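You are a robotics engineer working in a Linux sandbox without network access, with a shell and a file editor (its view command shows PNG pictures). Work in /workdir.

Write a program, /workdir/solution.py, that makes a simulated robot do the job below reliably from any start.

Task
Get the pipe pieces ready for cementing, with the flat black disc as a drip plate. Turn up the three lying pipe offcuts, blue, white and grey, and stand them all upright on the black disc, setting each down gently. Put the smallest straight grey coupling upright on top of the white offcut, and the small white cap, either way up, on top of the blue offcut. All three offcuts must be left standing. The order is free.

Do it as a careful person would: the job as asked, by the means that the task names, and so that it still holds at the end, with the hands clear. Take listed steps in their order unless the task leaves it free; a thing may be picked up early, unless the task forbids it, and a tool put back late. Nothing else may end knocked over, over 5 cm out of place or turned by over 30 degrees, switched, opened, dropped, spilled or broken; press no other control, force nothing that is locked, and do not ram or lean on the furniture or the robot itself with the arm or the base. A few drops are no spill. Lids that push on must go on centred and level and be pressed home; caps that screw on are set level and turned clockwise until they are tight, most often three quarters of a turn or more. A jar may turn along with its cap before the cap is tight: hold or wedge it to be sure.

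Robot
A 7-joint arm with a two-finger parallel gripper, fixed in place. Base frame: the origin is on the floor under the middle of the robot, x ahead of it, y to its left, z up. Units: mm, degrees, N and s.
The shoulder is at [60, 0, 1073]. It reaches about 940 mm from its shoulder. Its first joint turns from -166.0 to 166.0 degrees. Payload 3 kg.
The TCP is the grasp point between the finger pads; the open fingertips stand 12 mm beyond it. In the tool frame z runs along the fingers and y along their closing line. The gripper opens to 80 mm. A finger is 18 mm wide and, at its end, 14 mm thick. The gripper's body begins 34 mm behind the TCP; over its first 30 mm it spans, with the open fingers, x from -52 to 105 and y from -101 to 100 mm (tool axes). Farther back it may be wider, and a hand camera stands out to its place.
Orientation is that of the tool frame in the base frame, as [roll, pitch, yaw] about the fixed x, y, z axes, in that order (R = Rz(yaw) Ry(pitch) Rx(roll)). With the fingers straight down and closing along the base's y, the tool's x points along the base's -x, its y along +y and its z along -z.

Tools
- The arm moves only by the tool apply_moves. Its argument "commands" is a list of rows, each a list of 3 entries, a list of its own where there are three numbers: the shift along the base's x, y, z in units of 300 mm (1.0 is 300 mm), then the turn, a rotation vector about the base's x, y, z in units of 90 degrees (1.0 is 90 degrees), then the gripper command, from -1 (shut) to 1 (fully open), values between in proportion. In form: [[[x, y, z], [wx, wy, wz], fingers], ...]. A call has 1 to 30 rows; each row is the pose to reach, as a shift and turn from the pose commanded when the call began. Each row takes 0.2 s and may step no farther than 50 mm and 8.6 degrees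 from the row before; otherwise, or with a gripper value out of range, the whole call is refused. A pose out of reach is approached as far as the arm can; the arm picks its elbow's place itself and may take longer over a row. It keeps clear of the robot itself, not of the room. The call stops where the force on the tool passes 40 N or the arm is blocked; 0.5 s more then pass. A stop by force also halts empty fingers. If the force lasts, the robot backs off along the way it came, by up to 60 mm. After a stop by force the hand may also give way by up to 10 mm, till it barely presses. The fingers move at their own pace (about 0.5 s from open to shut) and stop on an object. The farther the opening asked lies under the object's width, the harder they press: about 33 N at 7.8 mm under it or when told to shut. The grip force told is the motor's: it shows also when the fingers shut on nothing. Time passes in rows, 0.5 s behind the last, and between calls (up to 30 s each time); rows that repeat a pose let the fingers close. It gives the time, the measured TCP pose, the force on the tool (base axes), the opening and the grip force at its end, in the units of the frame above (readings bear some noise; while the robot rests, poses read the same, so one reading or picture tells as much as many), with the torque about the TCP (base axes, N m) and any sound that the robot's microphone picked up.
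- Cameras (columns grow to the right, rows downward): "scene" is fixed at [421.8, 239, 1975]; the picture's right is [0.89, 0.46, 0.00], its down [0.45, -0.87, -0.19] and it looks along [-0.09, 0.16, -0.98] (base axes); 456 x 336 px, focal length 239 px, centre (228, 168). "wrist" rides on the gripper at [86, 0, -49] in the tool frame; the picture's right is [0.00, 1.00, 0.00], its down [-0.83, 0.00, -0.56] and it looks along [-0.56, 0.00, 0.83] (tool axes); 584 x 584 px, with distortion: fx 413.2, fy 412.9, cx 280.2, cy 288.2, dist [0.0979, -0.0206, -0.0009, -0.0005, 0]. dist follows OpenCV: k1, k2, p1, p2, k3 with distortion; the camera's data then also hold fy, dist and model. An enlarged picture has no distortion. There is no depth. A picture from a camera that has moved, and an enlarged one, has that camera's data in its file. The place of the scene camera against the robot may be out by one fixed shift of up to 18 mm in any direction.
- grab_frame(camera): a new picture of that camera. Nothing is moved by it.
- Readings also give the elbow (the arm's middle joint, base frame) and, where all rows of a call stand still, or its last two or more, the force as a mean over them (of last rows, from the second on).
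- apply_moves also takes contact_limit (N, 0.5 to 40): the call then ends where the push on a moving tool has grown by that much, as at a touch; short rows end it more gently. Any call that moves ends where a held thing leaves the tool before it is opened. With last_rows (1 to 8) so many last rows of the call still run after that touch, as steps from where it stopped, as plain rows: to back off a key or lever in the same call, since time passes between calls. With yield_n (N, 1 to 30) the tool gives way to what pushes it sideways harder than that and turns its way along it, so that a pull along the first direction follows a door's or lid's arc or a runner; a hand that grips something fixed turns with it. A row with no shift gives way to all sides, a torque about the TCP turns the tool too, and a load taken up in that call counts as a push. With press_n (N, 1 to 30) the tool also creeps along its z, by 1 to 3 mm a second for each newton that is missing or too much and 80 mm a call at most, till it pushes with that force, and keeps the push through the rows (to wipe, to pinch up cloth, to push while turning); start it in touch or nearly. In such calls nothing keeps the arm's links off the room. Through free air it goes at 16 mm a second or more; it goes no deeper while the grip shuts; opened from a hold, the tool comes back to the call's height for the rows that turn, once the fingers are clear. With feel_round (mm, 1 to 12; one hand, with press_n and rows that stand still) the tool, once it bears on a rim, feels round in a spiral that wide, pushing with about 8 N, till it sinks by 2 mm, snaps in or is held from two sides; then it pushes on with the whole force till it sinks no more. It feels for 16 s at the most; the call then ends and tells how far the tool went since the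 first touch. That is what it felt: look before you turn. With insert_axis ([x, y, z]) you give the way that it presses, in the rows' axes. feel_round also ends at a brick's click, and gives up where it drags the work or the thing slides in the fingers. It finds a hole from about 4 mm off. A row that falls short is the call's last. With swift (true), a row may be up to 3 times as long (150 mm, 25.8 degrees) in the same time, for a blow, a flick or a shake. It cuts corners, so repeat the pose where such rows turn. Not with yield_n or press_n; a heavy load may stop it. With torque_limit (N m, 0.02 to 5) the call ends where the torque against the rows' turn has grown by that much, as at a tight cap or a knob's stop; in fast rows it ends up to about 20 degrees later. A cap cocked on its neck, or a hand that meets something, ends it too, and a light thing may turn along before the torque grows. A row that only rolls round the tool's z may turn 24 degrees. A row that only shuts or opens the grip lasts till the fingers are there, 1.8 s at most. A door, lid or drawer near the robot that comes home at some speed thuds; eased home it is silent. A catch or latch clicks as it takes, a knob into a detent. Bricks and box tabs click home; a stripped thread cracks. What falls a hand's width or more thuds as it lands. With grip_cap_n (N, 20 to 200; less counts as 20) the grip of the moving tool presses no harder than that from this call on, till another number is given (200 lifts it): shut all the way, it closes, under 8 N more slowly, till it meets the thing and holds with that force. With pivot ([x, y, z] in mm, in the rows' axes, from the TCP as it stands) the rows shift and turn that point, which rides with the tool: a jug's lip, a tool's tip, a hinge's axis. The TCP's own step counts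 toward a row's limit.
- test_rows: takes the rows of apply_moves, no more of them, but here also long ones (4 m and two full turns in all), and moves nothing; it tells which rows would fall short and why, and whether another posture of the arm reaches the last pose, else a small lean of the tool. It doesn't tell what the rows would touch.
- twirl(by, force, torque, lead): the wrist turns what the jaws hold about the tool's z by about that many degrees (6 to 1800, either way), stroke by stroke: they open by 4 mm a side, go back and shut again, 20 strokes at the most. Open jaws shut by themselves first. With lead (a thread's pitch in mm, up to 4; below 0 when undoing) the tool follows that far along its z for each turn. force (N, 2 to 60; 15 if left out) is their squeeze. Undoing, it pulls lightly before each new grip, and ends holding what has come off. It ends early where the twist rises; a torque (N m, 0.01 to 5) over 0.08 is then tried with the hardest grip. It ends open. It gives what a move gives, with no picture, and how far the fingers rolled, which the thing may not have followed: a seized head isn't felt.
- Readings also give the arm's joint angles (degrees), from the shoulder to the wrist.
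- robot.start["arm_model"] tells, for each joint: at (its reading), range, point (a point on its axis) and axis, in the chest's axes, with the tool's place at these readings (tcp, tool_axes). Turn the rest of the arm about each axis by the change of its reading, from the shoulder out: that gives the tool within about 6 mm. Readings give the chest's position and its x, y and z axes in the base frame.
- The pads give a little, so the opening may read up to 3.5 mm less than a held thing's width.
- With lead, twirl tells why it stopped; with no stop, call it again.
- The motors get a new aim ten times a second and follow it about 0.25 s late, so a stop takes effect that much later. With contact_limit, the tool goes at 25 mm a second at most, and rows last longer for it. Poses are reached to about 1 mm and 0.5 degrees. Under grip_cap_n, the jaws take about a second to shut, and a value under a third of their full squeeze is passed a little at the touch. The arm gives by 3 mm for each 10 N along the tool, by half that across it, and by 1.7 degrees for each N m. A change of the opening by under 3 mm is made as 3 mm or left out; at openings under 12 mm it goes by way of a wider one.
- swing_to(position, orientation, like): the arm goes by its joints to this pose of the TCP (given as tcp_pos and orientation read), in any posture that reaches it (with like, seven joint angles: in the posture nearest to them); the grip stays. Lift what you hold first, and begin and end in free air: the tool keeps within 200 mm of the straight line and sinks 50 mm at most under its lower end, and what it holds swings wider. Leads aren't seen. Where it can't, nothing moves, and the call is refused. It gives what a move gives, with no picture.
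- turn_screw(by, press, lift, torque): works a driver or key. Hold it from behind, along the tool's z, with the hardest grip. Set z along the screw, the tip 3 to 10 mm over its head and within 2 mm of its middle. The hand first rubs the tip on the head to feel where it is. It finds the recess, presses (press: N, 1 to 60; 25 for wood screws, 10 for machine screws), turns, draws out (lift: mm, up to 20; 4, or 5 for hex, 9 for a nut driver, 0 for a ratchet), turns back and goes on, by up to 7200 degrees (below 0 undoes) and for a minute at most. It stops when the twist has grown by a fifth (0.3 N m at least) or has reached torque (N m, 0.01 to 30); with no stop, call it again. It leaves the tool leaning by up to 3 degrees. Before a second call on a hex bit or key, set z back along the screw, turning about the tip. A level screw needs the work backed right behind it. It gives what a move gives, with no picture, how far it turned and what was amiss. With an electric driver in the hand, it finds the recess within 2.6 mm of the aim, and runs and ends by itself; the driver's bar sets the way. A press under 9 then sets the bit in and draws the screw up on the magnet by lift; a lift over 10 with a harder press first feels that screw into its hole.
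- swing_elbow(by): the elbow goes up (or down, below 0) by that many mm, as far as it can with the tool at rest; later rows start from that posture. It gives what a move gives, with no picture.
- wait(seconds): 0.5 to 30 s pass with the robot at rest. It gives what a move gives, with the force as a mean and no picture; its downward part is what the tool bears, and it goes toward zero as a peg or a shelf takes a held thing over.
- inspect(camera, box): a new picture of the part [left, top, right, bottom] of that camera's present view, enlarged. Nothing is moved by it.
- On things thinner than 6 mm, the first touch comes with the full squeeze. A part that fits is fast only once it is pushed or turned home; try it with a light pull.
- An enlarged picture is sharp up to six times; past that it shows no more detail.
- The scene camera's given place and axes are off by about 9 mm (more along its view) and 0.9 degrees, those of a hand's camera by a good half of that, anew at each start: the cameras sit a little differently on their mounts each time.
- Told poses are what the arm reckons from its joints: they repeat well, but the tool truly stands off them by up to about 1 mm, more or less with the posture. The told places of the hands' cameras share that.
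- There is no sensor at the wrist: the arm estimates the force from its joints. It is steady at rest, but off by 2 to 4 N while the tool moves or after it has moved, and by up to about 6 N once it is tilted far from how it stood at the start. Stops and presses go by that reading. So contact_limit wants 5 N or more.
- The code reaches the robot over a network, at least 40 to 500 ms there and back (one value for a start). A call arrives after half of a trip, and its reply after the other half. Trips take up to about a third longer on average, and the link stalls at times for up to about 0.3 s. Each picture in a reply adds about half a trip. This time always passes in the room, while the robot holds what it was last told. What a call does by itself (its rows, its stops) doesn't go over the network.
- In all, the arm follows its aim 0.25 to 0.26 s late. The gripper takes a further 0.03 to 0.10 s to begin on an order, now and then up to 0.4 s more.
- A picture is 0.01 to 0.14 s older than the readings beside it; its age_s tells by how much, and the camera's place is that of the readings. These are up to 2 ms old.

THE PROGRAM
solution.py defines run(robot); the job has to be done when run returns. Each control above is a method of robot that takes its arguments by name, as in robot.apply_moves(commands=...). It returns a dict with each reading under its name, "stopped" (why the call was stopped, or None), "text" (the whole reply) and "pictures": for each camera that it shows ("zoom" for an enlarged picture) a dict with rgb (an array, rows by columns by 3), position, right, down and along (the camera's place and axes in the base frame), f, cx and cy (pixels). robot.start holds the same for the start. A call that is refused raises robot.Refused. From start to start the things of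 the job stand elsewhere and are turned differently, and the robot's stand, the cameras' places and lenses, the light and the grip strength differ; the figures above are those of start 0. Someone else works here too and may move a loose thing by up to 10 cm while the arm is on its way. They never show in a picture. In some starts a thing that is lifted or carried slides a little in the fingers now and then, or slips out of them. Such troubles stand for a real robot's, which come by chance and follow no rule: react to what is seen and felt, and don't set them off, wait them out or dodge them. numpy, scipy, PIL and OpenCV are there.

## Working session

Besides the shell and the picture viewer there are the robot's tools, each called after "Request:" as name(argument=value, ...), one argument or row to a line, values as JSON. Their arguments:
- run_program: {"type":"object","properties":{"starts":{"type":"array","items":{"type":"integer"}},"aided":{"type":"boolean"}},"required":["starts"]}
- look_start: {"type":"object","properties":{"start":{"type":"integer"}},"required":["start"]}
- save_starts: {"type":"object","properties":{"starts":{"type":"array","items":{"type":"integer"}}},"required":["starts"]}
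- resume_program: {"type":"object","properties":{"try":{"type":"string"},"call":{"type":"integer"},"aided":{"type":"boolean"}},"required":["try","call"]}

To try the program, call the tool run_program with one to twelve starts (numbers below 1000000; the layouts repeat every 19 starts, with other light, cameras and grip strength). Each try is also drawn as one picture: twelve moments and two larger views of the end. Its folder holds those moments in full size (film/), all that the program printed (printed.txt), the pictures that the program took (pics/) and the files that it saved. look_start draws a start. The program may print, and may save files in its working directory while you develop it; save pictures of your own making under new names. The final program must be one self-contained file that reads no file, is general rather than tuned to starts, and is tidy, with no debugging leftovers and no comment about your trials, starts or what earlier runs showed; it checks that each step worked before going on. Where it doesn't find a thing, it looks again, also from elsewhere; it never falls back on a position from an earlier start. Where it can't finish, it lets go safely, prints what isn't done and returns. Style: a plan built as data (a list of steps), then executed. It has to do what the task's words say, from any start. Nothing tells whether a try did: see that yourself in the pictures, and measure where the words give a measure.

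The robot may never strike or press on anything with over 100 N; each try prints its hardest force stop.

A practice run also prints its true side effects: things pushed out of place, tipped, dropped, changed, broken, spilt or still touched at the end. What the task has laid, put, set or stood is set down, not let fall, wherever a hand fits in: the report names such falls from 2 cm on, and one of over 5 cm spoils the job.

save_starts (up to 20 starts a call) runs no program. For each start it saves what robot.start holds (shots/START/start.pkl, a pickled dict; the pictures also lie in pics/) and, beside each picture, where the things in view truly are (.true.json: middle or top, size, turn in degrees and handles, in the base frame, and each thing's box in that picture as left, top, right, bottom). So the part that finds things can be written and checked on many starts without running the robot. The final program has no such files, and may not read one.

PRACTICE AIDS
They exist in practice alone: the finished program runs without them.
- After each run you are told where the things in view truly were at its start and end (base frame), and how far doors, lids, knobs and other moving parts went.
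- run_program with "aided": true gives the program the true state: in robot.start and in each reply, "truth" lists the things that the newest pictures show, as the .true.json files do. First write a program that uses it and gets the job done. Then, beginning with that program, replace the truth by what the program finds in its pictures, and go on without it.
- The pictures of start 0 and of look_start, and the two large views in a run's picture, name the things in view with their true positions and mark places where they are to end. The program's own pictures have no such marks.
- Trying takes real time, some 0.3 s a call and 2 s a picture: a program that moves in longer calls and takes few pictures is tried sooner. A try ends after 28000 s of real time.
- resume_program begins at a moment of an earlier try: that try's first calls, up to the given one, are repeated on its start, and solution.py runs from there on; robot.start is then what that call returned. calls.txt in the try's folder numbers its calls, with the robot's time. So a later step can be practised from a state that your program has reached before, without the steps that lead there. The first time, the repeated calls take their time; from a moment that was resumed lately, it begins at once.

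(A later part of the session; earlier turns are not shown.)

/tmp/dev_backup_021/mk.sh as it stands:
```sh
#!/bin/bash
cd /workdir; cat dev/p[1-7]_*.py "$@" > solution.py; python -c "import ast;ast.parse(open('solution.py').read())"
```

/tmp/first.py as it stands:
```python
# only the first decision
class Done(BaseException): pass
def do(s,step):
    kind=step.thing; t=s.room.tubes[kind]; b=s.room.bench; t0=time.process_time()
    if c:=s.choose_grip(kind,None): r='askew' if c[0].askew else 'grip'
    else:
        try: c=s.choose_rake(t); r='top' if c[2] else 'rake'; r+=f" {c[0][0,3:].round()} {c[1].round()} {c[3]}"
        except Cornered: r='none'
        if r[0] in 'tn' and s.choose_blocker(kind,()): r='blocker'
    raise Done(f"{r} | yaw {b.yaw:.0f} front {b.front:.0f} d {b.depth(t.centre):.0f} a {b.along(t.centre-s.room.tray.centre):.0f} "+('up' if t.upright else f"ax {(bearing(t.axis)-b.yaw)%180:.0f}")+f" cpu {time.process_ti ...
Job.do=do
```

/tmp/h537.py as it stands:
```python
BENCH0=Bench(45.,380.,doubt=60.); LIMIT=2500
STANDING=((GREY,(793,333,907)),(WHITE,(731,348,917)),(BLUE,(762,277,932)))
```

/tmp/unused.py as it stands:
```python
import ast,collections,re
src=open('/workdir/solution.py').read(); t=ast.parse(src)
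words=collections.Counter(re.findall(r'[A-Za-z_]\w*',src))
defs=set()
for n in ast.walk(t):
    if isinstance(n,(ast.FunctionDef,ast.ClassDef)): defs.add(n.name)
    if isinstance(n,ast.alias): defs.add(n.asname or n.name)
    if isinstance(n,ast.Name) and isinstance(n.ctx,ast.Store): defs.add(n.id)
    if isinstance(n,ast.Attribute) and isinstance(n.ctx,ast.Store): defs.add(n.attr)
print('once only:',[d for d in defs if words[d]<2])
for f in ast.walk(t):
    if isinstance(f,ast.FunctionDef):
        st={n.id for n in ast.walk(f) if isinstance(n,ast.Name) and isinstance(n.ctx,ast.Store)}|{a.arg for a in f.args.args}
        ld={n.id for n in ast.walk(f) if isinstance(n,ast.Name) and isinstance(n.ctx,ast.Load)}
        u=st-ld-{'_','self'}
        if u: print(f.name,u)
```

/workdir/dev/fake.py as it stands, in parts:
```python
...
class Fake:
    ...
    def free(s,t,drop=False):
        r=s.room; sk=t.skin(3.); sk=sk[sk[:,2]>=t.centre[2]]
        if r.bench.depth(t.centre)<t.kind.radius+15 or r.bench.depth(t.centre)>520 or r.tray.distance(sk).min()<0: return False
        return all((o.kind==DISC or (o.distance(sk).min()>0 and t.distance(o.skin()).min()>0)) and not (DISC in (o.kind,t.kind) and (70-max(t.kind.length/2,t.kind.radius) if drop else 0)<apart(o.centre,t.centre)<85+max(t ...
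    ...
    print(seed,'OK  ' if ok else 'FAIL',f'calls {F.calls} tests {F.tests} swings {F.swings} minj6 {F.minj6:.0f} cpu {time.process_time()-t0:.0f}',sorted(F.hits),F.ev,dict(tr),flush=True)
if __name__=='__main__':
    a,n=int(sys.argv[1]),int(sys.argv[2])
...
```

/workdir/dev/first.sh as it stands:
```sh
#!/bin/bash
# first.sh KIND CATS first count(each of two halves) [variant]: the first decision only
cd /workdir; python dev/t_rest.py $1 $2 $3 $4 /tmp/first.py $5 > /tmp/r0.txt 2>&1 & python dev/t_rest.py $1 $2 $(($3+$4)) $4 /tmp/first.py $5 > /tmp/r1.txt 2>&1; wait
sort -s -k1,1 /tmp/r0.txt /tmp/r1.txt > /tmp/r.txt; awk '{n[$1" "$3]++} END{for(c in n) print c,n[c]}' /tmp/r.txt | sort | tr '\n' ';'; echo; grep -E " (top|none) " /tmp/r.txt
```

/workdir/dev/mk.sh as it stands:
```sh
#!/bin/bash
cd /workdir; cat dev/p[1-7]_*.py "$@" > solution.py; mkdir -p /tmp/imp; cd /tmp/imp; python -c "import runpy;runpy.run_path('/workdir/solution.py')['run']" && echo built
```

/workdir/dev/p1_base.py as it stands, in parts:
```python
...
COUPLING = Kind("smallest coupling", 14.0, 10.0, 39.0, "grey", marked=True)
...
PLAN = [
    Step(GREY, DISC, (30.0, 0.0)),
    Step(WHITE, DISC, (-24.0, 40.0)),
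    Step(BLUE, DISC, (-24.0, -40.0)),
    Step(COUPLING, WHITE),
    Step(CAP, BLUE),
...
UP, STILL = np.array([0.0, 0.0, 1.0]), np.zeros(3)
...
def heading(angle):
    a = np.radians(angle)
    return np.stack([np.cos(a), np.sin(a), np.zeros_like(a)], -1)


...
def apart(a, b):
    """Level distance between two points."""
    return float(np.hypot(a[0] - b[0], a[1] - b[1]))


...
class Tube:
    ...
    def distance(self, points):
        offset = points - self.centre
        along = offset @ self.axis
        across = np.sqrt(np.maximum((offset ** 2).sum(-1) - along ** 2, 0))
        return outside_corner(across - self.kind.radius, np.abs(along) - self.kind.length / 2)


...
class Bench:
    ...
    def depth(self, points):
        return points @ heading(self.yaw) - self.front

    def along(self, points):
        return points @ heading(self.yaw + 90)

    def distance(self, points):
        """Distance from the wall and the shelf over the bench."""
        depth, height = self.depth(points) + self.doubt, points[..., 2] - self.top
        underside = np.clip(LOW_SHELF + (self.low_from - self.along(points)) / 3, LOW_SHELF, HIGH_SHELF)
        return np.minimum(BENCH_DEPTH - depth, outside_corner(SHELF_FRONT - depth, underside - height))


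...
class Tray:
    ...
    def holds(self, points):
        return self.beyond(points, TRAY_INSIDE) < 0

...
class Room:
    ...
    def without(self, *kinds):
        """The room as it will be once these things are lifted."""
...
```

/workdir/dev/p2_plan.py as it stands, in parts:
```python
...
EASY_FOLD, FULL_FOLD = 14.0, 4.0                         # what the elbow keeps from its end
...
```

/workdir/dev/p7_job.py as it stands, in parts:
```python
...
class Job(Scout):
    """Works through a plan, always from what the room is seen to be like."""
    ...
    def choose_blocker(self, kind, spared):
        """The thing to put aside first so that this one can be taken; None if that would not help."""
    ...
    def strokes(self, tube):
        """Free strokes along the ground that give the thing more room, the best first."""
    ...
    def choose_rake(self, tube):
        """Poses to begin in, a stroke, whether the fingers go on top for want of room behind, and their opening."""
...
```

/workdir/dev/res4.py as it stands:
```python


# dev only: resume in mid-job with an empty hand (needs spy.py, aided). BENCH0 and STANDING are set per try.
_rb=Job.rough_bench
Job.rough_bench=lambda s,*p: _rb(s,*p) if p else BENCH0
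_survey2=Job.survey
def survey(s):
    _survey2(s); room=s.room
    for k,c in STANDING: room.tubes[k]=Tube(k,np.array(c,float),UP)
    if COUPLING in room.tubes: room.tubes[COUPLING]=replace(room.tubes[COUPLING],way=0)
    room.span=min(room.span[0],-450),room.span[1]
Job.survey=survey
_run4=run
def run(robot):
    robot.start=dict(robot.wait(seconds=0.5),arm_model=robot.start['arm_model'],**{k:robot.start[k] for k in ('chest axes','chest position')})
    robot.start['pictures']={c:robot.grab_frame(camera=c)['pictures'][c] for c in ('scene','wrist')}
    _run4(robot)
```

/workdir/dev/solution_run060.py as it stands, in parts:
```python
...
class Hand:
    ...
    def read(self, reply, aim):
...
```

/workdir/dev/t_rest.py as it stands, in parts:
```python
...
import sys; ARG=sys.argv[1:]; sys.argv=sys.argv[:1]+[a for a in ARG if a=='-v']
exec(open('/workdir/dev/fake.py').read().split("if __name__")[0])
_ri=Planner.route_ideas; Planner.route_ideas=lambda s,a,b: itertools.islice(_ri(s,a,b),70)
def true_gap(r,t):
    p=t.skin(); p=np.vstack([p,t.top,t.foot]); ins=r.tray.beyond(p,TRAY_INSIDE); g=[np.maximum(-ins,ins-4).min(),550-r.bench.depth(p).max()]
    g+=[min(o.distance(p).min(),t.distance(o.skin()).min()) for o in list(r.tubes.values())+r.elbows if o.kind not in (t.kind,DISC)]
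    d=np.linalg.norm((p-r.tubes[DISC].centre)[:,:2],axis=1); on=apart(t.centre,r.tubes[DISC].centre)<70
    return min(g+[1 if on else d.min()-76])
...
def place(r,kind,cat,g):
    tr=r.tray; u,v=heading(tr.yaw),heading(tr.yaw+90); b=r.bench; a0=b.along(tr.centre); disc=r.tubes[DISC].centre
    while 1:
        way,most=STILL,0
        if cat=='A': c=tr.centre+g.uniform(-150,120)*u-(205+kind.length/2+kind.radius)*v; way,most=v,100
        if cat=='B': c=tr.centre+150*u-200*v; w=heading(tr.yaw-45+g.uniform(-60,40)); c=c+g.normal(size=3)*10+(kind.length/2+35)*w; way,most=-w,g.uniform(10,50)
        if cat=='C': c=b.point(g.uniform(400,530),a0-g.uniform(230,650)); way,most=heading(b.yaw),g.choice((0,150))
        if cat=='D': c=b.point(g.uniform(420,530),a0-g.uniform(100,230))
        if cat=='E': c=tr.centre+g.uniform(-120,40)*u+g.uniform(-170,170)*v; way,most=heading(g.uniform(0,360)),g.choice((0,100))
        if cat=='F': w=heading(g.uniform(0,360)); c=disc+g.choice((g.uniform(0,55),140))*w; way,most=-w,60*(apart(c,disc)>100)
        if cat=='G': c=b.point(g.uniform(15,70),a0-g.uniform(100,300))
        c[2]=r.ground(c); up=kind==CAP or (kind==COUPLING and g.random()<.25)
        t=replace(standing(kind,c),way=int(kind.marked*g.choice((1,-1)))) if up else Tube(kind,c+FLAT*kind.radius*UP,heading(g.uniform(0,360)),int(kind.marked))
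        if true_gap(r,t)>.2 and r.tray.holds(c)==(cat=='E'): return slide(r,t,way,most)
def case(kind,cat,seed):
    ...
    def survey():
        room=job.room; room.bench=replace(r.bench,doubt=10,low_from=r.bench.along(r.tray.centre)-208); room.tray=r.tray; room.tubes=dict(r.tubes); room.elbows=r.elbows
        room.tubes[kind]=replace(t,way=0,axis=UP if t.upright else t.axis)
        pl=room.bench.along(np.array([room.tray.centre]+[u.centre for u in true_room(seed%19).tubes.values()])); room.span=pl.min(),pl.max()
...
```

```bash
cd /workdir; (SRC=/workdir/dev/old7 timeout 400 python dev/fake.py 20 1 | cut -c1-200 & SRC=/workdir/dev/old7 timeout 400 python dev/fake.py 36 1 | cut -c1-200; wait); (timeout 60 python -u dev/fake.py 20 1 -v | grep -vE '^     ' | sed -n '/MOVED/,$p' | head -20 & timeout 70 python -u dev/fake.py 36 1 -v | grep -vE '^     ' | sed -n '/MOVED/,$p' | head -20; wait)
```

```text
36 OK   calls 178 tests 32 swings 0 minj6 17 cpu 10 [] ['moved smallest coupling'] {}
20 OK   calls 235 tests 47 swings 0 minj6 27 cpu 25 [] ['slip grey offcut', 'moved smallest coupling', 'rake', 'rake', 'slip white cap'] {}
MOVED smallest coupling [143. 795. 884.]
> find smallest coupling
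Trying again: the smallest coupling has moved.
> recover
> find smallest coupling
> choose_grip smallest coupling smallest coupling
  GRIP None
> rake smallest coupling
Trying again: found no way to take the smallest coupling.
> recover
> find smallest coupling
> choose_grip smallest coupling smallest coupling
  GRIP None
> rake smallest coupling
Trying again: found no way to take the smallest coupling.
> recover
> find smallest coupling
> choose_grip smallest coupling smallest coupling
  GRIP None
> rake smallest coupling
MOVED smallest coupling [152. 654. 884.]
> find smallest coupling
Trying again: the smallest coupling has moved.
> recover
> find smallest coupling
> choose_grip smallest coupling smallest coupling
  GRIP None
> rake smallest coupling
Trying again: found no way to take the smallest coupling.
> recover
> find smallest coupling
> choose_grip smallest coupling smallest coupling
  GRIP None
> rake smallest coupling
Trying again: found no way to take the smallest coupling.
> recover
> find smallest coupling
> choose_grip smallest coupling smallest coupling
  GRIP None
> rake smallest coupling
```

```bash
cd /workdir; for v in old7 old8; do for s in 20 36; do (SRC=/workdir/dev/$v timeout 50 python -u dev/fake.py $s 1 -v | grep -vE '^     ' | sed -n '/MOVED/,$p' | grep -E "MOVED|GRIP|rake|Trying" | head -7 | sed "s/^/$v $s /" > /tmp/o$s.txt) & done; wait; cat /tmp/o20.txt /tmp/o36.txt; done
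```

```text
old7 20 MOVED smallest coupling [144. 650. 884.]
old7 20 Trying again: the smallest coupling has moved.
old7 20   GRIP None
old7 20 > rake smallest coupling
old7 20   GRIP None
old7 20 > rake smallest coupling
old7 20   GRIP (Grip(lean=-15, depth=11.142857142857142, opening=42.0, askew=False), array([222., 645., 892., 248., -15.,   0.]))
old7 36 MOVED smallest coupling [268. 702. 884.]
old7 36 Trying again: the smallest coupling has moved.
old7 36   GRIP (Grip(lean=8, depth=11.142857142857142, opening=42.0, askew=False), array([268., 702., 892., 141.,   8.,   0.]))
old7 36   GRIP (Grip(lean=-38, depth=np.float64(-1.497082321211586), opening=48.0, askew=False), array([589., 374., 877., -85., -38.,   0.]))
old8 20 MOVED smallest coupling [143. 795. 884.]
old8 20 Trying again: the smallest coupling has moved.
old8 20   GRIP None
old8 20 > rake smallest coupling
old8 20 Trying again: found no way to take the smallest coupling.
old8 20   GRIP None
old8 20 > rake smallest coupling
old8 36 MOVED smallest coupling [152. 654. 884.]
old8 36 Trying again: the smallest coupling has moved.
old8 36   GRIP None
old8 36 > rake smallest coupling
old8 36 Trying again: found no way to take the smallest coupling.
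old8 36   GRIP None
old8 36 > rake smallest coupling
```

```bash
cd /workdir; python - <<'E'
p='/workdir/dev/t_rest.py'; s=open(p).read()
s=s.replace("    while 1:\n        way,most=STILL,0\n","""    while cat=='M':
        t=replace(r.tubes[kind],centre=r.tubes[kind].centre+g.uniform(60,100)*heading(g.uniform(0,360)))
        if true_gap(r,t)>3 and r.tray.holds(t.centre)==(kind==COUPLING) and b.depth(t.centre)>25: return t
    while 1:
        way,most=STILL,0
""")
s=s.replace("room.tubes[kind]=replace(t,way=0,axis=UP if t.upright else t.axis)","room.tubes[kind]=replace(t,way=t.way*(cat=='M'),axis=UP if t.upright else t.axis)")
open(p,'w').write(s)
E
time dev/first.sh COUPLING M 0 60; cp /tmp/r.txt /tmp/m_new.txt; SRC=/workdir/dev/old7 dev/first.sh COUPLING M 0 60
```

```text
M askew 2;M grip 81;M rake 18;M top 19;
M 1 top [ 48. -20.  14.] [ 47. -42.   0.] 80.0 | yaw 45 front 436 d 101 a 131 up cpu 8
M 6 top [-42. -30. -38.] [42. 47.  0.] 0.0 | yaw 45 front 386 d 111 a 167 up cpu 8
M 7 top [-69. -40. -38.] [ 26. -12.   0.] 0.0 | yaw 0 front 436 d 119 a 163 up cpu 8
M 8 top [-33. -40. -38.] [44.  9.  0.] 0.0 | yaw 45 front 436 d 122 a 173 up cpu 10
M 17 top [-33. -40. -38.] [44.  9.  0.] 0.0 | yaw 45 front 436 d 119 a 170 up cpu 9
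M 34 top [-78. -30. -38.] [62. 13.  0.] 0.0 | yaw 0 front 436 d 106 a 150 up cpu 6
M 40 top [-87. -30. -38.] [63.  3.  0.] 0.0 | yaw 0 front 386 d 116 a 160 up cpu 7
M 42 top [-42. -40.  -0.] [42. 47.  0.] 80.0 | yaw 45 front 386 d 141 a 174 up cpu 11
M 43 top [-24. -40. -38.] [27. 10.  0.] 0.0 | yaw 45 front 386 d 111 a 164 up cpu 7
M 49 top [120.  10.  14.] [55. 32.  0.] 80.0 | yaw 45 front 336 d 133 a 154 up cpu 10
M 57 top [129.  20.  38.] [35. 28.  0.] 0.0 | yaw 45 front 436 d 123 a 155 up cpu 9
M 68 top [-24. -40. -38.] [27. 10.  0.] 0.0 | yaw 45 front 336 d 117 a 163 up cpu 8
M 76 top [ 39. -40.  38.] [ 28. -35.   0.] 0.0 | yaw 45 front 436 d 105 a 134 up cpu 6
M 85 top [-33. -30. -38.] [34. 53.  0.] 0.0 | yaw 45 front 386 d 117 a 149 up cpu 7
M 90 top [138.  40.  38.] [19. 22.  0.] 0.0 | yaw 45 front 336 d 123 a 163 up cpu 10
M 96 top [111.  10.  19.] [59. 23.  0.] 80.0 | yaw 45 front 436 d 132 a 159 up cpu 9
M 97 top [-78. -40. -38.] [62. 13.  0.] 0.0 | yaw 0 front 386 d 131 a 156 up cpu 9
M 108 top [ 48. -20.  14.] [ 47. -42.   0.] 80.0 | yaw 45 front 386 d 99 a 141 up cpu 8
M 119 top [-33. -30. -38.] [62. 13.  0.] 0.0 | yaw 45 front 386 d 138 a 168 up cpu 11
M grip 81;M rake 20;M top 19;
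M 1 top [ 57. -20.   8.] [ 53. -34.   0.] 80.0 | yaw 45 front 436 d 101 a 131 up cpu 2
M 6 top [-42. -30. -38.] [42. 47.  0.] 0.0 | yaw 45 front 386 d 111 a 167 up cpu 3
M 7 top [-87. -30. -38.] [63.  3.  0.] 0.0 | yaw 0 front 436 d 119 a 163 up cpu 2
M 8 top [-33. -40. -38.] [44.  9.  0.] 0.0 | yaw 45 front 436 d 122 a 173 up cpu 2
M 17 top [-33. -40. -38.] [44.  9.  0.] 0.0 | yaw 45 front 436 d 119 a 170 up cpu 2
M 34 top [-78. -20. -38.] [62. 13.  0.] 0.0 | yaw 0 front 436 d 106 a 150 up cpu 2
M 40 top [-87. -30. -38.] [63.  3.  0.] 0.0 | yaw 0 front 386 d 116 a 160 up cpu 2
M 42 top [-33. -40. -38.] [28.  6.  0.] 0.0 | yaw 45 front 386 d 141 a 174 up cpu 3
M 43 top [-42. -30. -38.] [42. 47.  0.] 0.0 | yaw 45 front 386 d 111 a 164 up cpu 2
M 49 top [120.  10.  14.] [55. 32.  0.] 80.0 | yaw 45 front 336 d 133 a 154 up cpu 2
M 57 top [129.  20.  38.] [35. 28.  0.] 0.0 | yaw 45 front 436 d 123 a 155 up cpu 2
M 68 top [-24. -40. -38.] [27. 10.  0.] 0.0 | yaw 45 front 336 d 117 a 163 up cpu 2
M 76 top [ 39. -40.  38.] [ 28. -35.   0.] 0.0 | yaw 45 front 436 d 105 a 134 up cpu 1
M 85 top [-33. -30. -38.] [34. 53.  0.] 0.0 | yaw 45 front 386 d 117 a 149 up cpu 1
M 90 top [138.  40.  38.] [19. 22.  0.] 0.0 | yaw 45 front 336 d 123 a 163 up cpu 3
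M 96 top [111.  10.  19.] [59. 23.  0.] 80.0 | yaw 45 front 436 d 132 a 159 up cpu 2
M 97 top [-96. -30. -38.] [63. -7.  0.] 0.0 | yaw 0 front 386 d 131 a 156 up cpu 2
M 108 top [ 57. -10.  38.] [ 53. -34.   0.] 0.0 | yaw 45 front 386 d 99 a 141 up cpu 2
M 119 top [-33. -30. -38.] [62. 13.  0.] 0.0 | yaw 45 front 386 d 138 a 168 up cpu 3
real	3m40.152s
user	6m54.926s
sys	0m1.378s
```

```bash
cd /workdir; cat > /tmp/d36.py <<'E'
import sys; A=sys.argv[1:]; sys.argv=sys.argv[:1]
exec(open('/workdir/dev/fake.py').read().split("if __name__")[0])
for seed,xy in ((36,(152,654)),(20,(143,795)),(20,(152,654)),(36,(143,795))):
    F=Fake(seed); job=Job(F,PLAN); r=F.room; room=job.room
    t=replace(r.tubes[COUPLING],centre=np.r_[xy,883.5]); 
    if apart(t.centre,r.tubes[COUPLING].centre)>101: continue
    room.bench=replace(r.bench,doubt=10,low_from=r.bench.along(r.tray.centre)-208); room.tray=r.tray; room.tubes=dict(r.tubes); room.elbows=r.elbows; room.tubes[COUPLING]=t; room.span=(-400,300)
    o=t.centre-r.tray.centre; print(seed,'uv',(o@heading(r.tray.yaw)).round(),(o@heading(r.tray.yaw+90)).round(),'d',r.bench.depth(t.centre).round(),'front',r.bench.front,'reach',apart(t.centre,job.planner.arm.shoulder))
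    for fold in (EASY_FOLD,FULL_FOLD):
        job.planner.arm.fold=fold
        with room.without(COUPLING): print(' strokes',len(job.strokes(t)))
        try: c=job.choose_rake(t); print('  ',c[0][0].round(),c[1:])
        except Cornered as e: print('  ',e)
        print('   blocker',job.choose_blocker(COUPLING,()))
E
python /tmp/d36.py;  SRC=/workdir/dev/old7 python /tmp/d36.py
```

```text
36 uv -90.0 190.0 d 134.0 front 436.0285706997456 reach 660.5403256001862
 strokes 23
   found no way to take the smallest coupling
   blocker None
 strokes 23
   found no way to take the smallest coupling
   blocker None
20 uv 3.0 191.0 d 227.0 front 436.0285706997456 reach 799.4308100142251
 strokes 9
   found no way to take the smallest coupling
   blocker None
 strokes 9
   found no way to take the smallest coupling
   blocker None
20 uv -96.0 89.0 d 134.0 front 436.0285706997456 reach 660.5522083832587
 strokes 41
   [136. 637. 912.  48. -20.   0.] (array([30.11087729, 33.44151715,  0.        ]), False, 0.0)
   blocker None
 strokes 41
   [136. 637. 912.  48. -20.   0.] (array([30.11087729, 33.44151715,  0.        ]), False, 0.0)
   blocker None
36 uv -90.0 190.0 d 134.0 front 436.0285706997456 reach 660.5403256001862
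 strokes 0
   found no way to take the smallest coupling
   blocker None
 strokes 0
   found no way to take the smallest coupling
   blocker None
20 uv 3.0 191.0 d 227.0 front 436.0285706997456 reach 799.4308100142251
 strokes 0
   found no way to take the smallest coupling
   blocker None
 strokes 0
   found no way to take the smallest coupling
   blocker None
20 uv -96.0 89.0 d 134.0 front 436.0285706997456 reach 660.5522083832587
 strokes 35
   [136. 637. 912.  48. -20.   0.] (array([30.11087729, 33.44151715,  0.        ]), False, 0.0)
   blocker None
 strokes 35
   [136. 637. 912.  48. -20.   0.] (array([30.11087729, 33.44151715,  0.        ]), False, 0.0)
   blocker None
```

```bash
cd /workdir; python - <<'E'
p='/workdir/dev/fake.py'; s=open(p).read()
s=s.replace("or r.tray.distance(sk).min()<0: return False","or r.tray.distance(sk).min()<0 or len(set(r.tray.holds(sk)))>1: return False")
open(p,'w').write(s)
E
(python dev/fake.py 20 1; python dev/fake.py 36 1) & python dev/fake.py 22 1 -v | cut -c1-150 | grep -B12 -A3 HIT | head -40; wait
```

```text
MOVED white cap [547. 202. 868.]
     [ 561.  170. 1057.] [176.   2.  -0.] [  45  -12  -26  139  -21   31 -149] 80 
     [ 561.  170. 1057.] [184. -22.   0.] [  45  -12  -26  139  -21   31 -149] 80 
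> choose_grip grey offcut grey offcut
  GRIP (Grip(lean=42, depth=20.0, opening=46.0, askew=False), array([580., 184., 877.,  45., -48.,   0.]))
> pick grey offcut
     [ 561.  170. 1057.] [184. -22.   0.] [  45  -12  -26  139  -21   31 -149] 46 
     [ 571.  177. 1000.] [184. -22.   0.] [ 41   6 -13 124 -40  60 -62] 46 
     [580. 184. 942.] [114. -35.  -0.] [ 38  39 -16  83  -8 103 -23] 46 
     [580. 184. 942.] [ 45. -48.   0.] [ 38  39 -16  83  -8 103 -23] 46 
     [580. 184. 923.] [ 45. -48.   0.] [ 38  41 -16  84  -7 101 -22] 46 
     [580. 184. 877.] [ 45. -48.  -0.] [ 37  44 -16  84  -6  97 -22] 46 
HIT [  2. 115. 188. 506. 438. 517.  63.   7.  61.  -7. 109. 299. 299. 404.
 404. 324. 324.] ['middle coupling', 'large coupling', 'smallest coupling', 'white offcut', 'grey offcut', 'blue offcut', 'white cap', 'black disc']
HIT [  2. 115. 188. 506. 438. 517.  63.   7.  61.  -7. 109. 299. 299. 404.
 404. 324. 324.] ['middle coupling', 'large coupling', 'smallest coupling', 'white offcut', 'grey offcut', 'blue offcut', 'white cap', 'black disc']
     [580. 184. 877.] [ 45. -48.  -0.] [ 37  44 -16  84  -6  97 -22] 32 
HIT [  6. 111. 188. 506. 438. 517.  64.  63.  -6. 111. 300. 299. 405. 404.
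 325. 324.] ['middle coupling', 'large coupling', 'smallest coupling', 'white offcut', 'blue offcut', 'white cap', 'black disc']
     [580. 184. 902.] [ 45. -48.  -0.] [ 37  42 -16  84  -7 100 -22] 32 
> set_down black disc
20 OK   calls 235 tests 47 swings 0 minj6 27 cpu 60 [] ['slip grey offcut', 'moved smallest coupling', 'rake', 'rake', 'slip white cap'] {}
36 OK   calls 178 tests 32 swings 0 minj6 17 cpu 11 [] ['moved smallest coupling'] {}
```

```bash
cd /workdir; dev/mk.sh dev/spy.py dev/res4.py /tmp/h537.py
```

```text
built
```

Request:
resume_program(
  try="060_start537",
  call=353,
  aided=true,
)

```text
start 537: the program ran to its end; ended at 1001 s after 253 calls; force stops 0; side effects: none; picture: runs/065_start537/film.png
truly, at the start (base frame, mm): pipe offcut middle [438.0, 283.0, 875.0], turned -45.0 degrees; reactor disc middle [767.0, 320.0, 863.0], turned 17.0 degrees; pipe coupling middle [163.0, 659.0, 884.0], turned -136.0 degrees; pipe offcut middle [566.0, 170.0, 875.0], turned -45.0 degrees; pipe offcut middle [668.0, 32.0, 875.0], turned -45.0 degrees; end cap middle [608.0, 100.0, 868.0], turned 81.0 degrees; parts tray middle [283.0, 594.0, 915.0], turned -132.0 degrees; pipe coupling middle [220.0, 615.0, 892.0], turned -131.0 degrees; pipe coupling middle [129.0, 610.0, 887.0], turned -121.0 degrees; pipe elbow middle [382.0, 588.0, 883.0], turned -122.0 degrees; pipe elbow middle [319.0, 655.0, 880.0], turned -138.0 degrees; small parts bin middle [534.0, 704.0, 1200.0], turned -135.0 degrees
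truly, at the end (base frame, mm): pipe offcut middle [731.0, 348.0, 917.0], turned 126.0 degrees; reactor disc middle [767.0, 320.0, 863.0], turned 17.0 degrees; pipe coupling middle [732.0, 347.0, 987.0], turned 141.0 degrees; pipe offcut middle [793.0, 333.0, 907.0], turned 9.0 degrees; pipe offcut middle [762.0, 277.0, 932.0], turned 21.0 degrees; end cap middle [762.0, 279.0, 1005.0], turned -60.0 degrees; thread tape middle [845.0, 392.0, 1212.0], turned -19.0 degrees; small parts bin middle [845.0, 392.0, 1230.0], turned -135.0 degrees; flare nut middle [767.0, 470.0, 1214.0], turned 101.0 degrees; small parts bin middle [767.0, 470.0, 1230.0], turned -135.0 degrees; cable gland middle [689.0, 548.0, 1219.0], turned 168.0 degrees; small parts bin middle [689.0, 548.0, 1230.0], turned -135.0 degrees
Trying again: the white cap is no longer in the fingers.
robot time 1000.6 pictures 45
```

```bash
cd /workdir; grep -vE '^     ' runs/065_start537/moves.txt | cut -c1-170 | awk '/take|do |GRIP|RAKE|TROUBLE|WAY|TRUTH|MARKS|pick|put_aside|set_down|let_go|read_way/' | grep -v PIC | head -90; grep -c blocked runs/065_start537/moves.txt
```

```text
  WAY 0 [-0.93 -0.37  0.  ] {'tilt': 88, 'yaw': 117.0}
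> 684.9 read_way_up smallest coupling
  MARKS 0
  MARKS 0
  WAY 0 [-0.93 -0.37  0.  ] {'tilt': 88, 'yaw': 117.0}
  GRIP (Grip(lean=41, depth=11.5, opening=50.0, askew=True), array([560., 553., 877., -49., -49.,   0.]))
> 724.5 pick smallest coupling
> 738.5 let_go
  WAY 0 [-0.92 -0.39  0.  ] {'tilt': 88, 'yaw': 118.0}
> 760.9 read_way_up smallest coupling
  MARKS 0
  MARKS 0
  MARKS 0
  WAY 0 [-0.94 -0.35  0.  ] {'tilt': 88, 'yaw': 118.0}
  GRIP (Grip(lean=38, depth=7.799999999999999, opening=37.0, askew=False), array([513., 322., 877.,  20., -52.,   0.]))
> 781.7 pick smallest coupling
> 797.4 put_aside
> 797.4 put_aside/set_down
  WAY 0 [0. 0. 1.] {'tilt': 0, 'yaw': -2.0}
> 842.9 read_way_up smallest coupling
  MARKS 0
  MARKS 1
  WAY 1 [0. 0. 1.] {'tilt': 0, 'yaw': -2.0}
  GRIP (Grip(lean=-38, depth=11.142857142857142, opening=42.0, askew=False), array([502., 320., 888.,  21., -38.,   0.]))
> 854.7 pick smallest coupling
> 870.5 set_down white offcut
  GRIP (Grip(lean=-38, depth=np.float64(-1.497082321211586), opening=48.0, askew=False), array([608., 100., 877.,  25., -38.,   0.]))
> 911.1 pick white cap
> 928.8 set_down blue offcut
  TROUBLE the white cap is no longer in the fingers
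  GRIP (Grip(lean=-38, depth=np.float64(-1.497082321211586), opening=48.0, askew=False), array([674., 157., 877., -16., -38.,   0.]))
> 956.9 pick white cap
> 970.8 set_down blue offcut
0
```

```bash
cd /workdir; dev/mk.sh; awk 'length>120' solution.py; python /tmp/unused.py; wc -l solution.py; grep -nE "spy|Spy|truth|open\(|pickle" solution.py; cp solution.py dev/solution_run066.py; mkdir -p dev/old9; cp dev/p[1-7]_*.py dev/old9/
```

```text
built
once only: []
1962 solution.py
1664:    def lies_open(self, tube):
1682:                            + 0.3 * self.lies_open(replace(tube, centre=tube.centre + stroke)))
```

Request:
run_program(
  starts=[542,543,544,545,546],
)

```text
start 542: the program ran to its end; ended at 652 s after 356 calls; force stops 0; side effects: none; picture: runs/066_start542/film.png
truly, at the start (base frame, mm): pipe offcut middle [403.0, 247.0, 875.0], turned -45.0 degrees; reactor disc middle [861.0, 233.0, 863.0], turned -136.0 degrees; pipe offcut middle [530.0, 134.0, 875.0], turned -45.0 degrees; pipe offcut middle [633.0, -4.0, 875.0], turned -45.0 degrees; end cap middle [350.0, 281.0, 868.0], turned -161.0 degrees; cable gland middle [654.0, 513.0, 1219.0], turned 168.0 degrees; small parts bin middle [654.0, 513.0, 1230.0], turned -135.0 degrees; flare nut middle [732.0, 435.0, 1214.0], turned 101.0 degrees; thread tape middle [499.0, 668.0, 1182.0], turned 169.0 degrees; small parts bin middle [499.0, 668.0, 1200.0], turned -135.0 degrees; small parts bin middle [732.0, 435.0, 1230.0], turned -135.0 degrees; pipe elbow middle [347.0, 553.0, 883.0], turned -122.0 degrees; parts tray middle [247.0, 559.0, 915.0], turned -132.0 degrees; thread tape middle [810.0, 357.0, 1212.0], turned -19.0 degrees; small parts bin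 middle [810.0, 357.0, 1230.0], turned -135.0 degrees; flare nut middle [421.0, 746.0, 1184.0], turned -155.0 degrees
truly, at the end (base frame, mm): pipe offcut middle [828.0, 264.0, 917.0], turned 82.0 degrees; reactor disc middle [861.0, 233.0, 863.0], turned -136.0 degrees; pipe coupling middle [829.0, 262.0, 987.0], turned -61.0 degrees; pipe offcut middle [888.0, 240.0, 907.0], turned -14.0 degrees; pipe offcut middle [848.0, 189.0, 932.0], turned -1.0 degrees; end cap middle [849.0, 191.0, 1005.0], turned 35.0 degrees; thread tape middle [810.0, 357.0, 1212.0], turned -19.0 degrees; small parts bin middle [810.0, 357.0, 1230.0], turned -135.0 degrees; flare nut middle [732.0, 435.0, 1214.0], turned 101.0 degrees; small parts bin middle [732.0, 435.0, 1230.0], turned -135.0 degrees; cable gland middle [654.0, 513.0, 1219.0], turned 168.0 degrees; small parts bin middle [654.0, 513.0, 1230.0], turned -135.0 degrees
Trying again: the views for the camera's calibration disagree.
Trying again: the white offcut is no longer in the fingers.

start 543: the program ran to its end; ended at 376 s after 250 calls; force stops 0; side effects: none; picture: runs/066_start543/film.png
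truly, at the start (base frame, mm): pipe offcut middle [368.0, 283.0, 875.0], turned -45.0 degrees; reactor disc middle [631.0, 275.0, 863.0], turned -13.0 degrees; pipe coupling middle [92.0, 659.0, 884.0], turned -136.0 degrees; pipe offcut middle [495.0, 170.0, 875.0], turned -45.0 degrees; pipe offcut middle [597.0, 32.0, 875.0], turned -45.0 degrees; end cap middle [544.0, 98.0, 868.0], turned -137.0 degrees; parts tray middle [212.0, 594.0, 915.0], turned -132.0 degrees; pipe elbow middle [311.0, 588.0, 883.0], turned -122.0 degrees; pipe coupling middle [149.0, 615.0, 892.0], turned -131.0 degrees; thread tape middle [463.0, 704.0, 1182.0], turned 169.0 degrees; pipe elbow middle [248.0, 655.0, 880.0], turned -138.0 degrees; small parts bin middle [463.0, 704.0, 1200.0], turned -135.0 degrees; flare nut middle [385.0, 781.0, 1184.0], turned -155.0 degrees; small parts bin middle [385.0, 781.0, 1200.0], turned -135.0 degrees; pipe coupling middle [58.0, 610.0, 887.0], turned -121.0 degrees; pipe elbow middle [162.0, 719.0, 877.0], turned -126.0 degrees
truly, at the end (base frame, mm): pipe offcut middle [594.0, 301.0, 917.0], turned -16.0 degrees; reactor disc middle [631.0, 275.0, 863.0], turned -13.0 degrees; pipe coupling middle [596.0, 300.0, 987.0], turned 48.0 degrees; pipe offcut middle [656.0, 288.0, 907.0], turned 56.0 degrees; pipe offcut middle [627.0, 233.0, 932.0], turned 51.0 degrees; end cap middle [628.0, 234.0, 1005.0], turned 158.0 degrees; thread tape middle [774.0, 393.0, 1212.0], turned -19.0 degrees; small parts bin middle [774.0, 393.0, 1230.0], turned -135.0 degrees; flare nut middle [696.0, 470.0, 1214.0], turned 101.0 degrees; small parts bin middle [696.0, 470.0, 1230.0], turned -135.0 degrees; cable gland middle [619.0, 548.0, 1219.0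], turned 168.0 degrees; small parts bin middle [619.0, 548.0, 1230.0], turned -135.0 degrees
Trying again: the smallest coupling has moved.

start 544: the program ran to its end; ended at 608 s after 325 calls; force stops 0; side effects: none; picture: runs/066_start544/film.png
truly, at the start (base frame, mm): pipe offcut middle [510.0, -110.0, 875.0], turned -90.0 degrees; reactor disc middle [684.0, -300.0, 863.0], turned 41.0 degrees; pipe coupling middle [581.0, 351.0, 884.0], turned 179.0 degrees; pipe offcut middle [520.0, -280.0, 875.0], turned -90.0 degrees; pipe offcut middle [495.0, -450.0, 875.0], turned -90.0 degrees; end cap middle [425.0, 19.0, 868.0], turned 79.0 degrees; parts tray middle [620.0, 220.0, 915.0], turned -177.0 degrees; pipe coupling middle [591.0, 279.0, 892.0], turned -176.0 degrees; pipe elbow middle [686.0, 145.0, 883.0], turned -167.0 degrees; pipe coupling middle [523.0, 340.0, 887.0], turned -166.0 degrees; pipe elbow middle [688.0, 238.0, 880.0], turned 177.0 degrees; thread tape middle [875.0, 120.0, 1182.0], turned 124.0 degrees; small parts bin middle [875.0, 120.0, 1200.0], turned -180.0 degrees
truly, at the end (base frame, mm): pipe offcut middle [681.0, -254.0, 917.0], turned -52.0 degrees; reactor disc middle [684.0, -300.0, 863.0], turned 41.0 degrees; pipe coupling middle [681.0, -254.0, 987.0], turned 47.0 degrees; pipe offcut middle [710.0, -312.0, 907.0], turned 21.0 degrees; pipe offcut middle [645.0, -322.0, 932.0], turned -4.0 degrees; end cap middle [647.0, -322.0, 1005.0], turned 92.0 degrees; thread tape middle [875.0, -320.0, 1212.0], turned -64.0 degrees; small parts bin middle [875.0, -320.0, 1230.0], turned -180.0 degrees; flare nut middle [875.0, -210.0, 1214.0], turned 56.0 degrees; small parts bin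 middle [875.0, -210.0, 1230.0], turned -180.0 degrees; cable gland middle [875.0, -100.0, 1219.0], turned 123.0 degrees; small parts bin middle [875.0, -100.0, 1230.0], turned -180.0 degrees
Trying again: the grey offcut is no longer in the fingers.
Trying again: the grey offcut is no longer in the fingers.

start 545: the program ran to its end; ended at 349 s after 229 calls; force stops 0; side effects: none; picture: runs/066_start545/film.png
truly, at the start (base frame, mm): pipe offcut middle [474.0, 247.0, 875.0], turned -45.0 degrees; reactor disc middle [795.0, 259.0, 863.0], turned -105.0 degrees; pipe coupling middle [198.0, 623.0, 884.0], turned -136.0 degrees; pipe offcut middle [601.0, 134.0, 875.0], turned -45.0 degrees; pipe offcut middle [704.0, -4.0, 875.0], turned -45.0 degrees; end cap middle [639.0, 217.0, 868.0], turned -42.0 degrees
truly, at the end (base frame, mm): pipe offcut middle [760.0, 290.0, 917.0], turned -23.0 degrees; reactor disc middle [795.0, 259.0, 863.0], turned -105.0 degrees; pipe coupling middle [762.0, 289.0, 987.0], turned 161.0 degrees; pipe offcut middle [823.0, 271.0, 907.0], turned 4.0 degrees; pipe offcut middle [786.0, 216.0, 932.0], turned 16.0 degrees; end cap middle [787.0, 217.0, 1005.0], turned 142.0 degrees; thread tape middle [880.0, 357.0, 1212.0], turned -19.0 degrees; small parts bin middle [880.0, 357.0, 1230.0], turned -135.0 degrees; flare nut middle [803.0, 435.0, 1214.0], turned 101.0 degrees; small parts bin middle [803.0, 435.0, 1230.0], turned -135.0 degrees; cable gland middle [725.0, 513.0, 1219.0], turned 168.0 degrees; small parts bin middle [725.0, 513.0, 1230.0], turned -135.0 degrees

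start 546: the program ran to its end; ended at 387 s after 244 calls; force stops 0; side effects: none; picture: runs/066_start546/film.png
truly, at the start (base frame, mm): pipe offcut middle [297.0, 354.0, 875.0], turned -45.0 degrees; reactor disc middle [757.0, 322.0, 863.0], turned -133.0 degrees; pipe coupling middle [21.0, 729.0, 884.0], turned -136.0 degrees; pipe offcut middle [424.0, 240.0, 875.0], turned -45.0 degrees; pipe offcut middle [527.0, 103.0, 875.0], turned -45.0 degrees; end cap middle [488.0, 325.0, 868.0], turned -153.0 degrees; thread tape middle [704.0, 463.0, 1212.0], turned -19.0 degrees; small parts bin middle [704.0, 463.0, 1230.0], turned -135.0 degrees; flare nut middle [626.0, 541.0, 1214.0], turned 101.0 degrees; small parts bin middle [626.0, 541.0, 1230.0], turned -135.0 degrees; cable gland middle [548.0, 619.0, 1219.0], turned 168.0 degrees; small parts bin middle [548.0, 619.0, 1230.0], turned -135.0 degrees
truly, at the end (base frame, mm): pipe offcut middle [719.0, 349.0, 917.0], turned -17.0 degrees; reactor disc middle [757.0, 322.0, 863.0], turned -133.0 degrees; pipe coupling middle [720.0, 349.0, 987.0], turned 62.0 degrees; pipe offcut middle [785.0, 337.0, 907.0], turned 10.0 degrees; pipe offcut middle [752.0, 279.0, 932.0], turned 22.0 degrees; end cap middle [753.0, 280.0, 1005.0], turned 125.0 degrees; thread tape middle [704.0, 463.0, 1212.0], turned -19.0 degrees; small parts bin middle [704.0, 463.0, 1230.0], turned -135.0 degrees; flare nut middle [626.0, 541.0, 1214.0], turned 101.0 degrees; small parts bin middle [626.0, 541.0, 1230.0], turned -135.0 degrees
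```

```bash
cd /workdir; cat > dev/ends.py <<'E'
import sys,glob
from PIL import Image
fs=sorted(f for r in sys.argv[1:] for f in glob.glob(f'/workdir/runs/{r}_start*/film.png'))
S=Image.new('RGB',(400*min(len(fs),5),400*((len(fs)+4)//5)))
for i,f in enumerate(fs): S.paste(Image.open(f).crop((760,600,1160,1000)),(400*(i%5),400*(i//5)))
S.save('/tmp/ends.png')
E
python dev/ends.py 066; ls runs/066_start542/pics | head -40 | tr '\n' ' '; cat dev/sheet3.py; python dev/sheet3.py 066_start542 0 130 2>&1 | tail -1
```

```text
000_scene.json 000_scene.png 000_wrist.json 000_wrist.png 005_wrist.json 005_wrist.png 010_wrist.json 010_wrist.png 015_wrist.json 015_wrist.png 020_wrist.json 020_wrist.png 025_wrist.json 025_wrist.png 030_wrist.json 030_wrist.png 035_wrist.json 035_wrist.png 041_wrist.json 041_wrist.png 046_wrist.json 046_wrist.png 050_wrist.json 050_wrist.png 055_wrist.json 055_wrist.png 062_wrist.json 062_wrist.png 067_wrist.json 067_wrist.png 073_wrist.json 073_wrist.png 078_wrist.json 078_wrist.png 083_wrist.json 083_wrist.png 088_wrist.json 088_wrist.png 093_wrist.json 093_wrist.png """python dev/sheet3.py RUN first last [n size]: the run's wrist pictures between two call numbers, labelled"""
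import sys,glob,cv2,numpy as np,json
run,a,b=sys.argv[1],int(sys.argv[2]),int(sys.argv[3]); n=int(sys.argv[4]) if len(sys.argv)>4 else 7; size=int(sys.argv[5]) if len(sys.argv)>5 else 260
T={int(l.split()[0]):l.split()[1] for l in open(run+'/calls.txt')}
F=sorted((int(f.split('/')[-1].split('_')[0]),f) for f in glob.glob(run+'/pics/*_wrist.png'))
ims=[]
for k,f in F:
    if a<=k<=b:
        im=cv2.resize(cv2.imread(f),(size,size),interpolation=cv2.INTER_AREA); cv2.putText(im,f'{k} {T.get(k,"")}',(3,14),0,.5,(0,255,255),1,cv2.LINE_AA); ims.append(im)
print(len(ims))
while len(ims)%n: ims.append(np.zeros_like(ims[0]))
cv2.imwrite('/tmp/sheet.png',np.vstack([np.hstack(ims[i:i+n]) for i in range(0,len(ims),n)]))
FileNotFoundError: [Errno 2] No such file or directory: '066_start542/calls.txt'
```

View /tmp/ends.png

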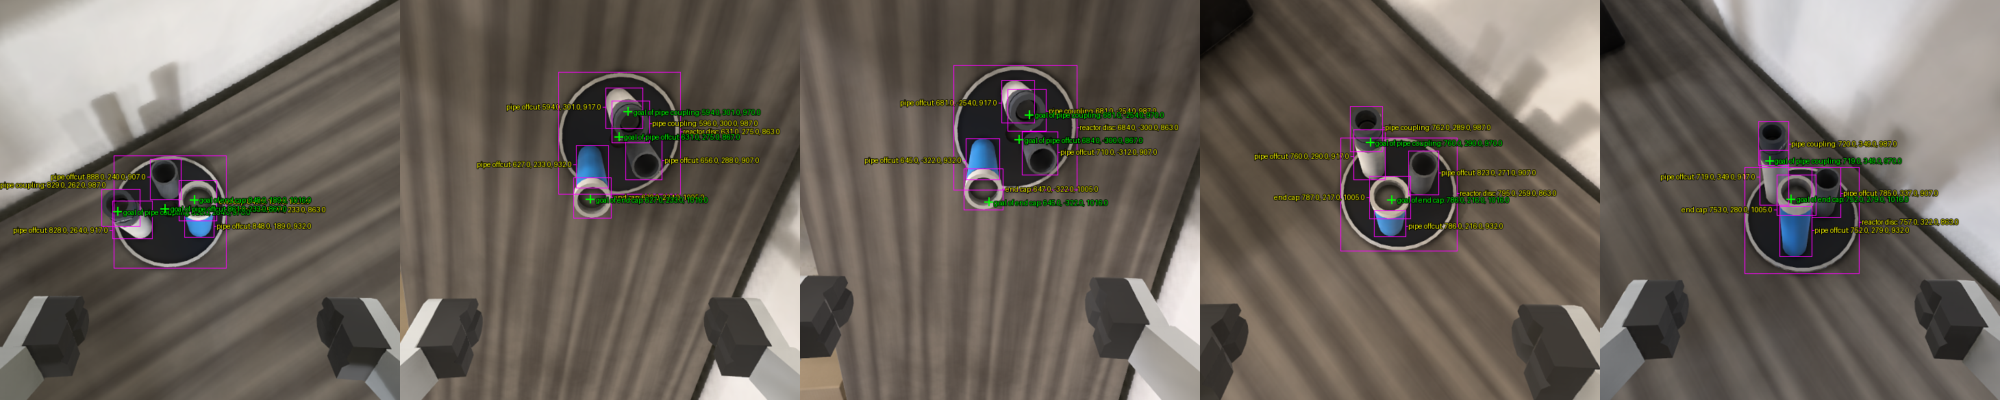

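```bash
cd /workdir; python dev/sheet3.py runs/066_start542 35 125 6 300
```

```text
17
```

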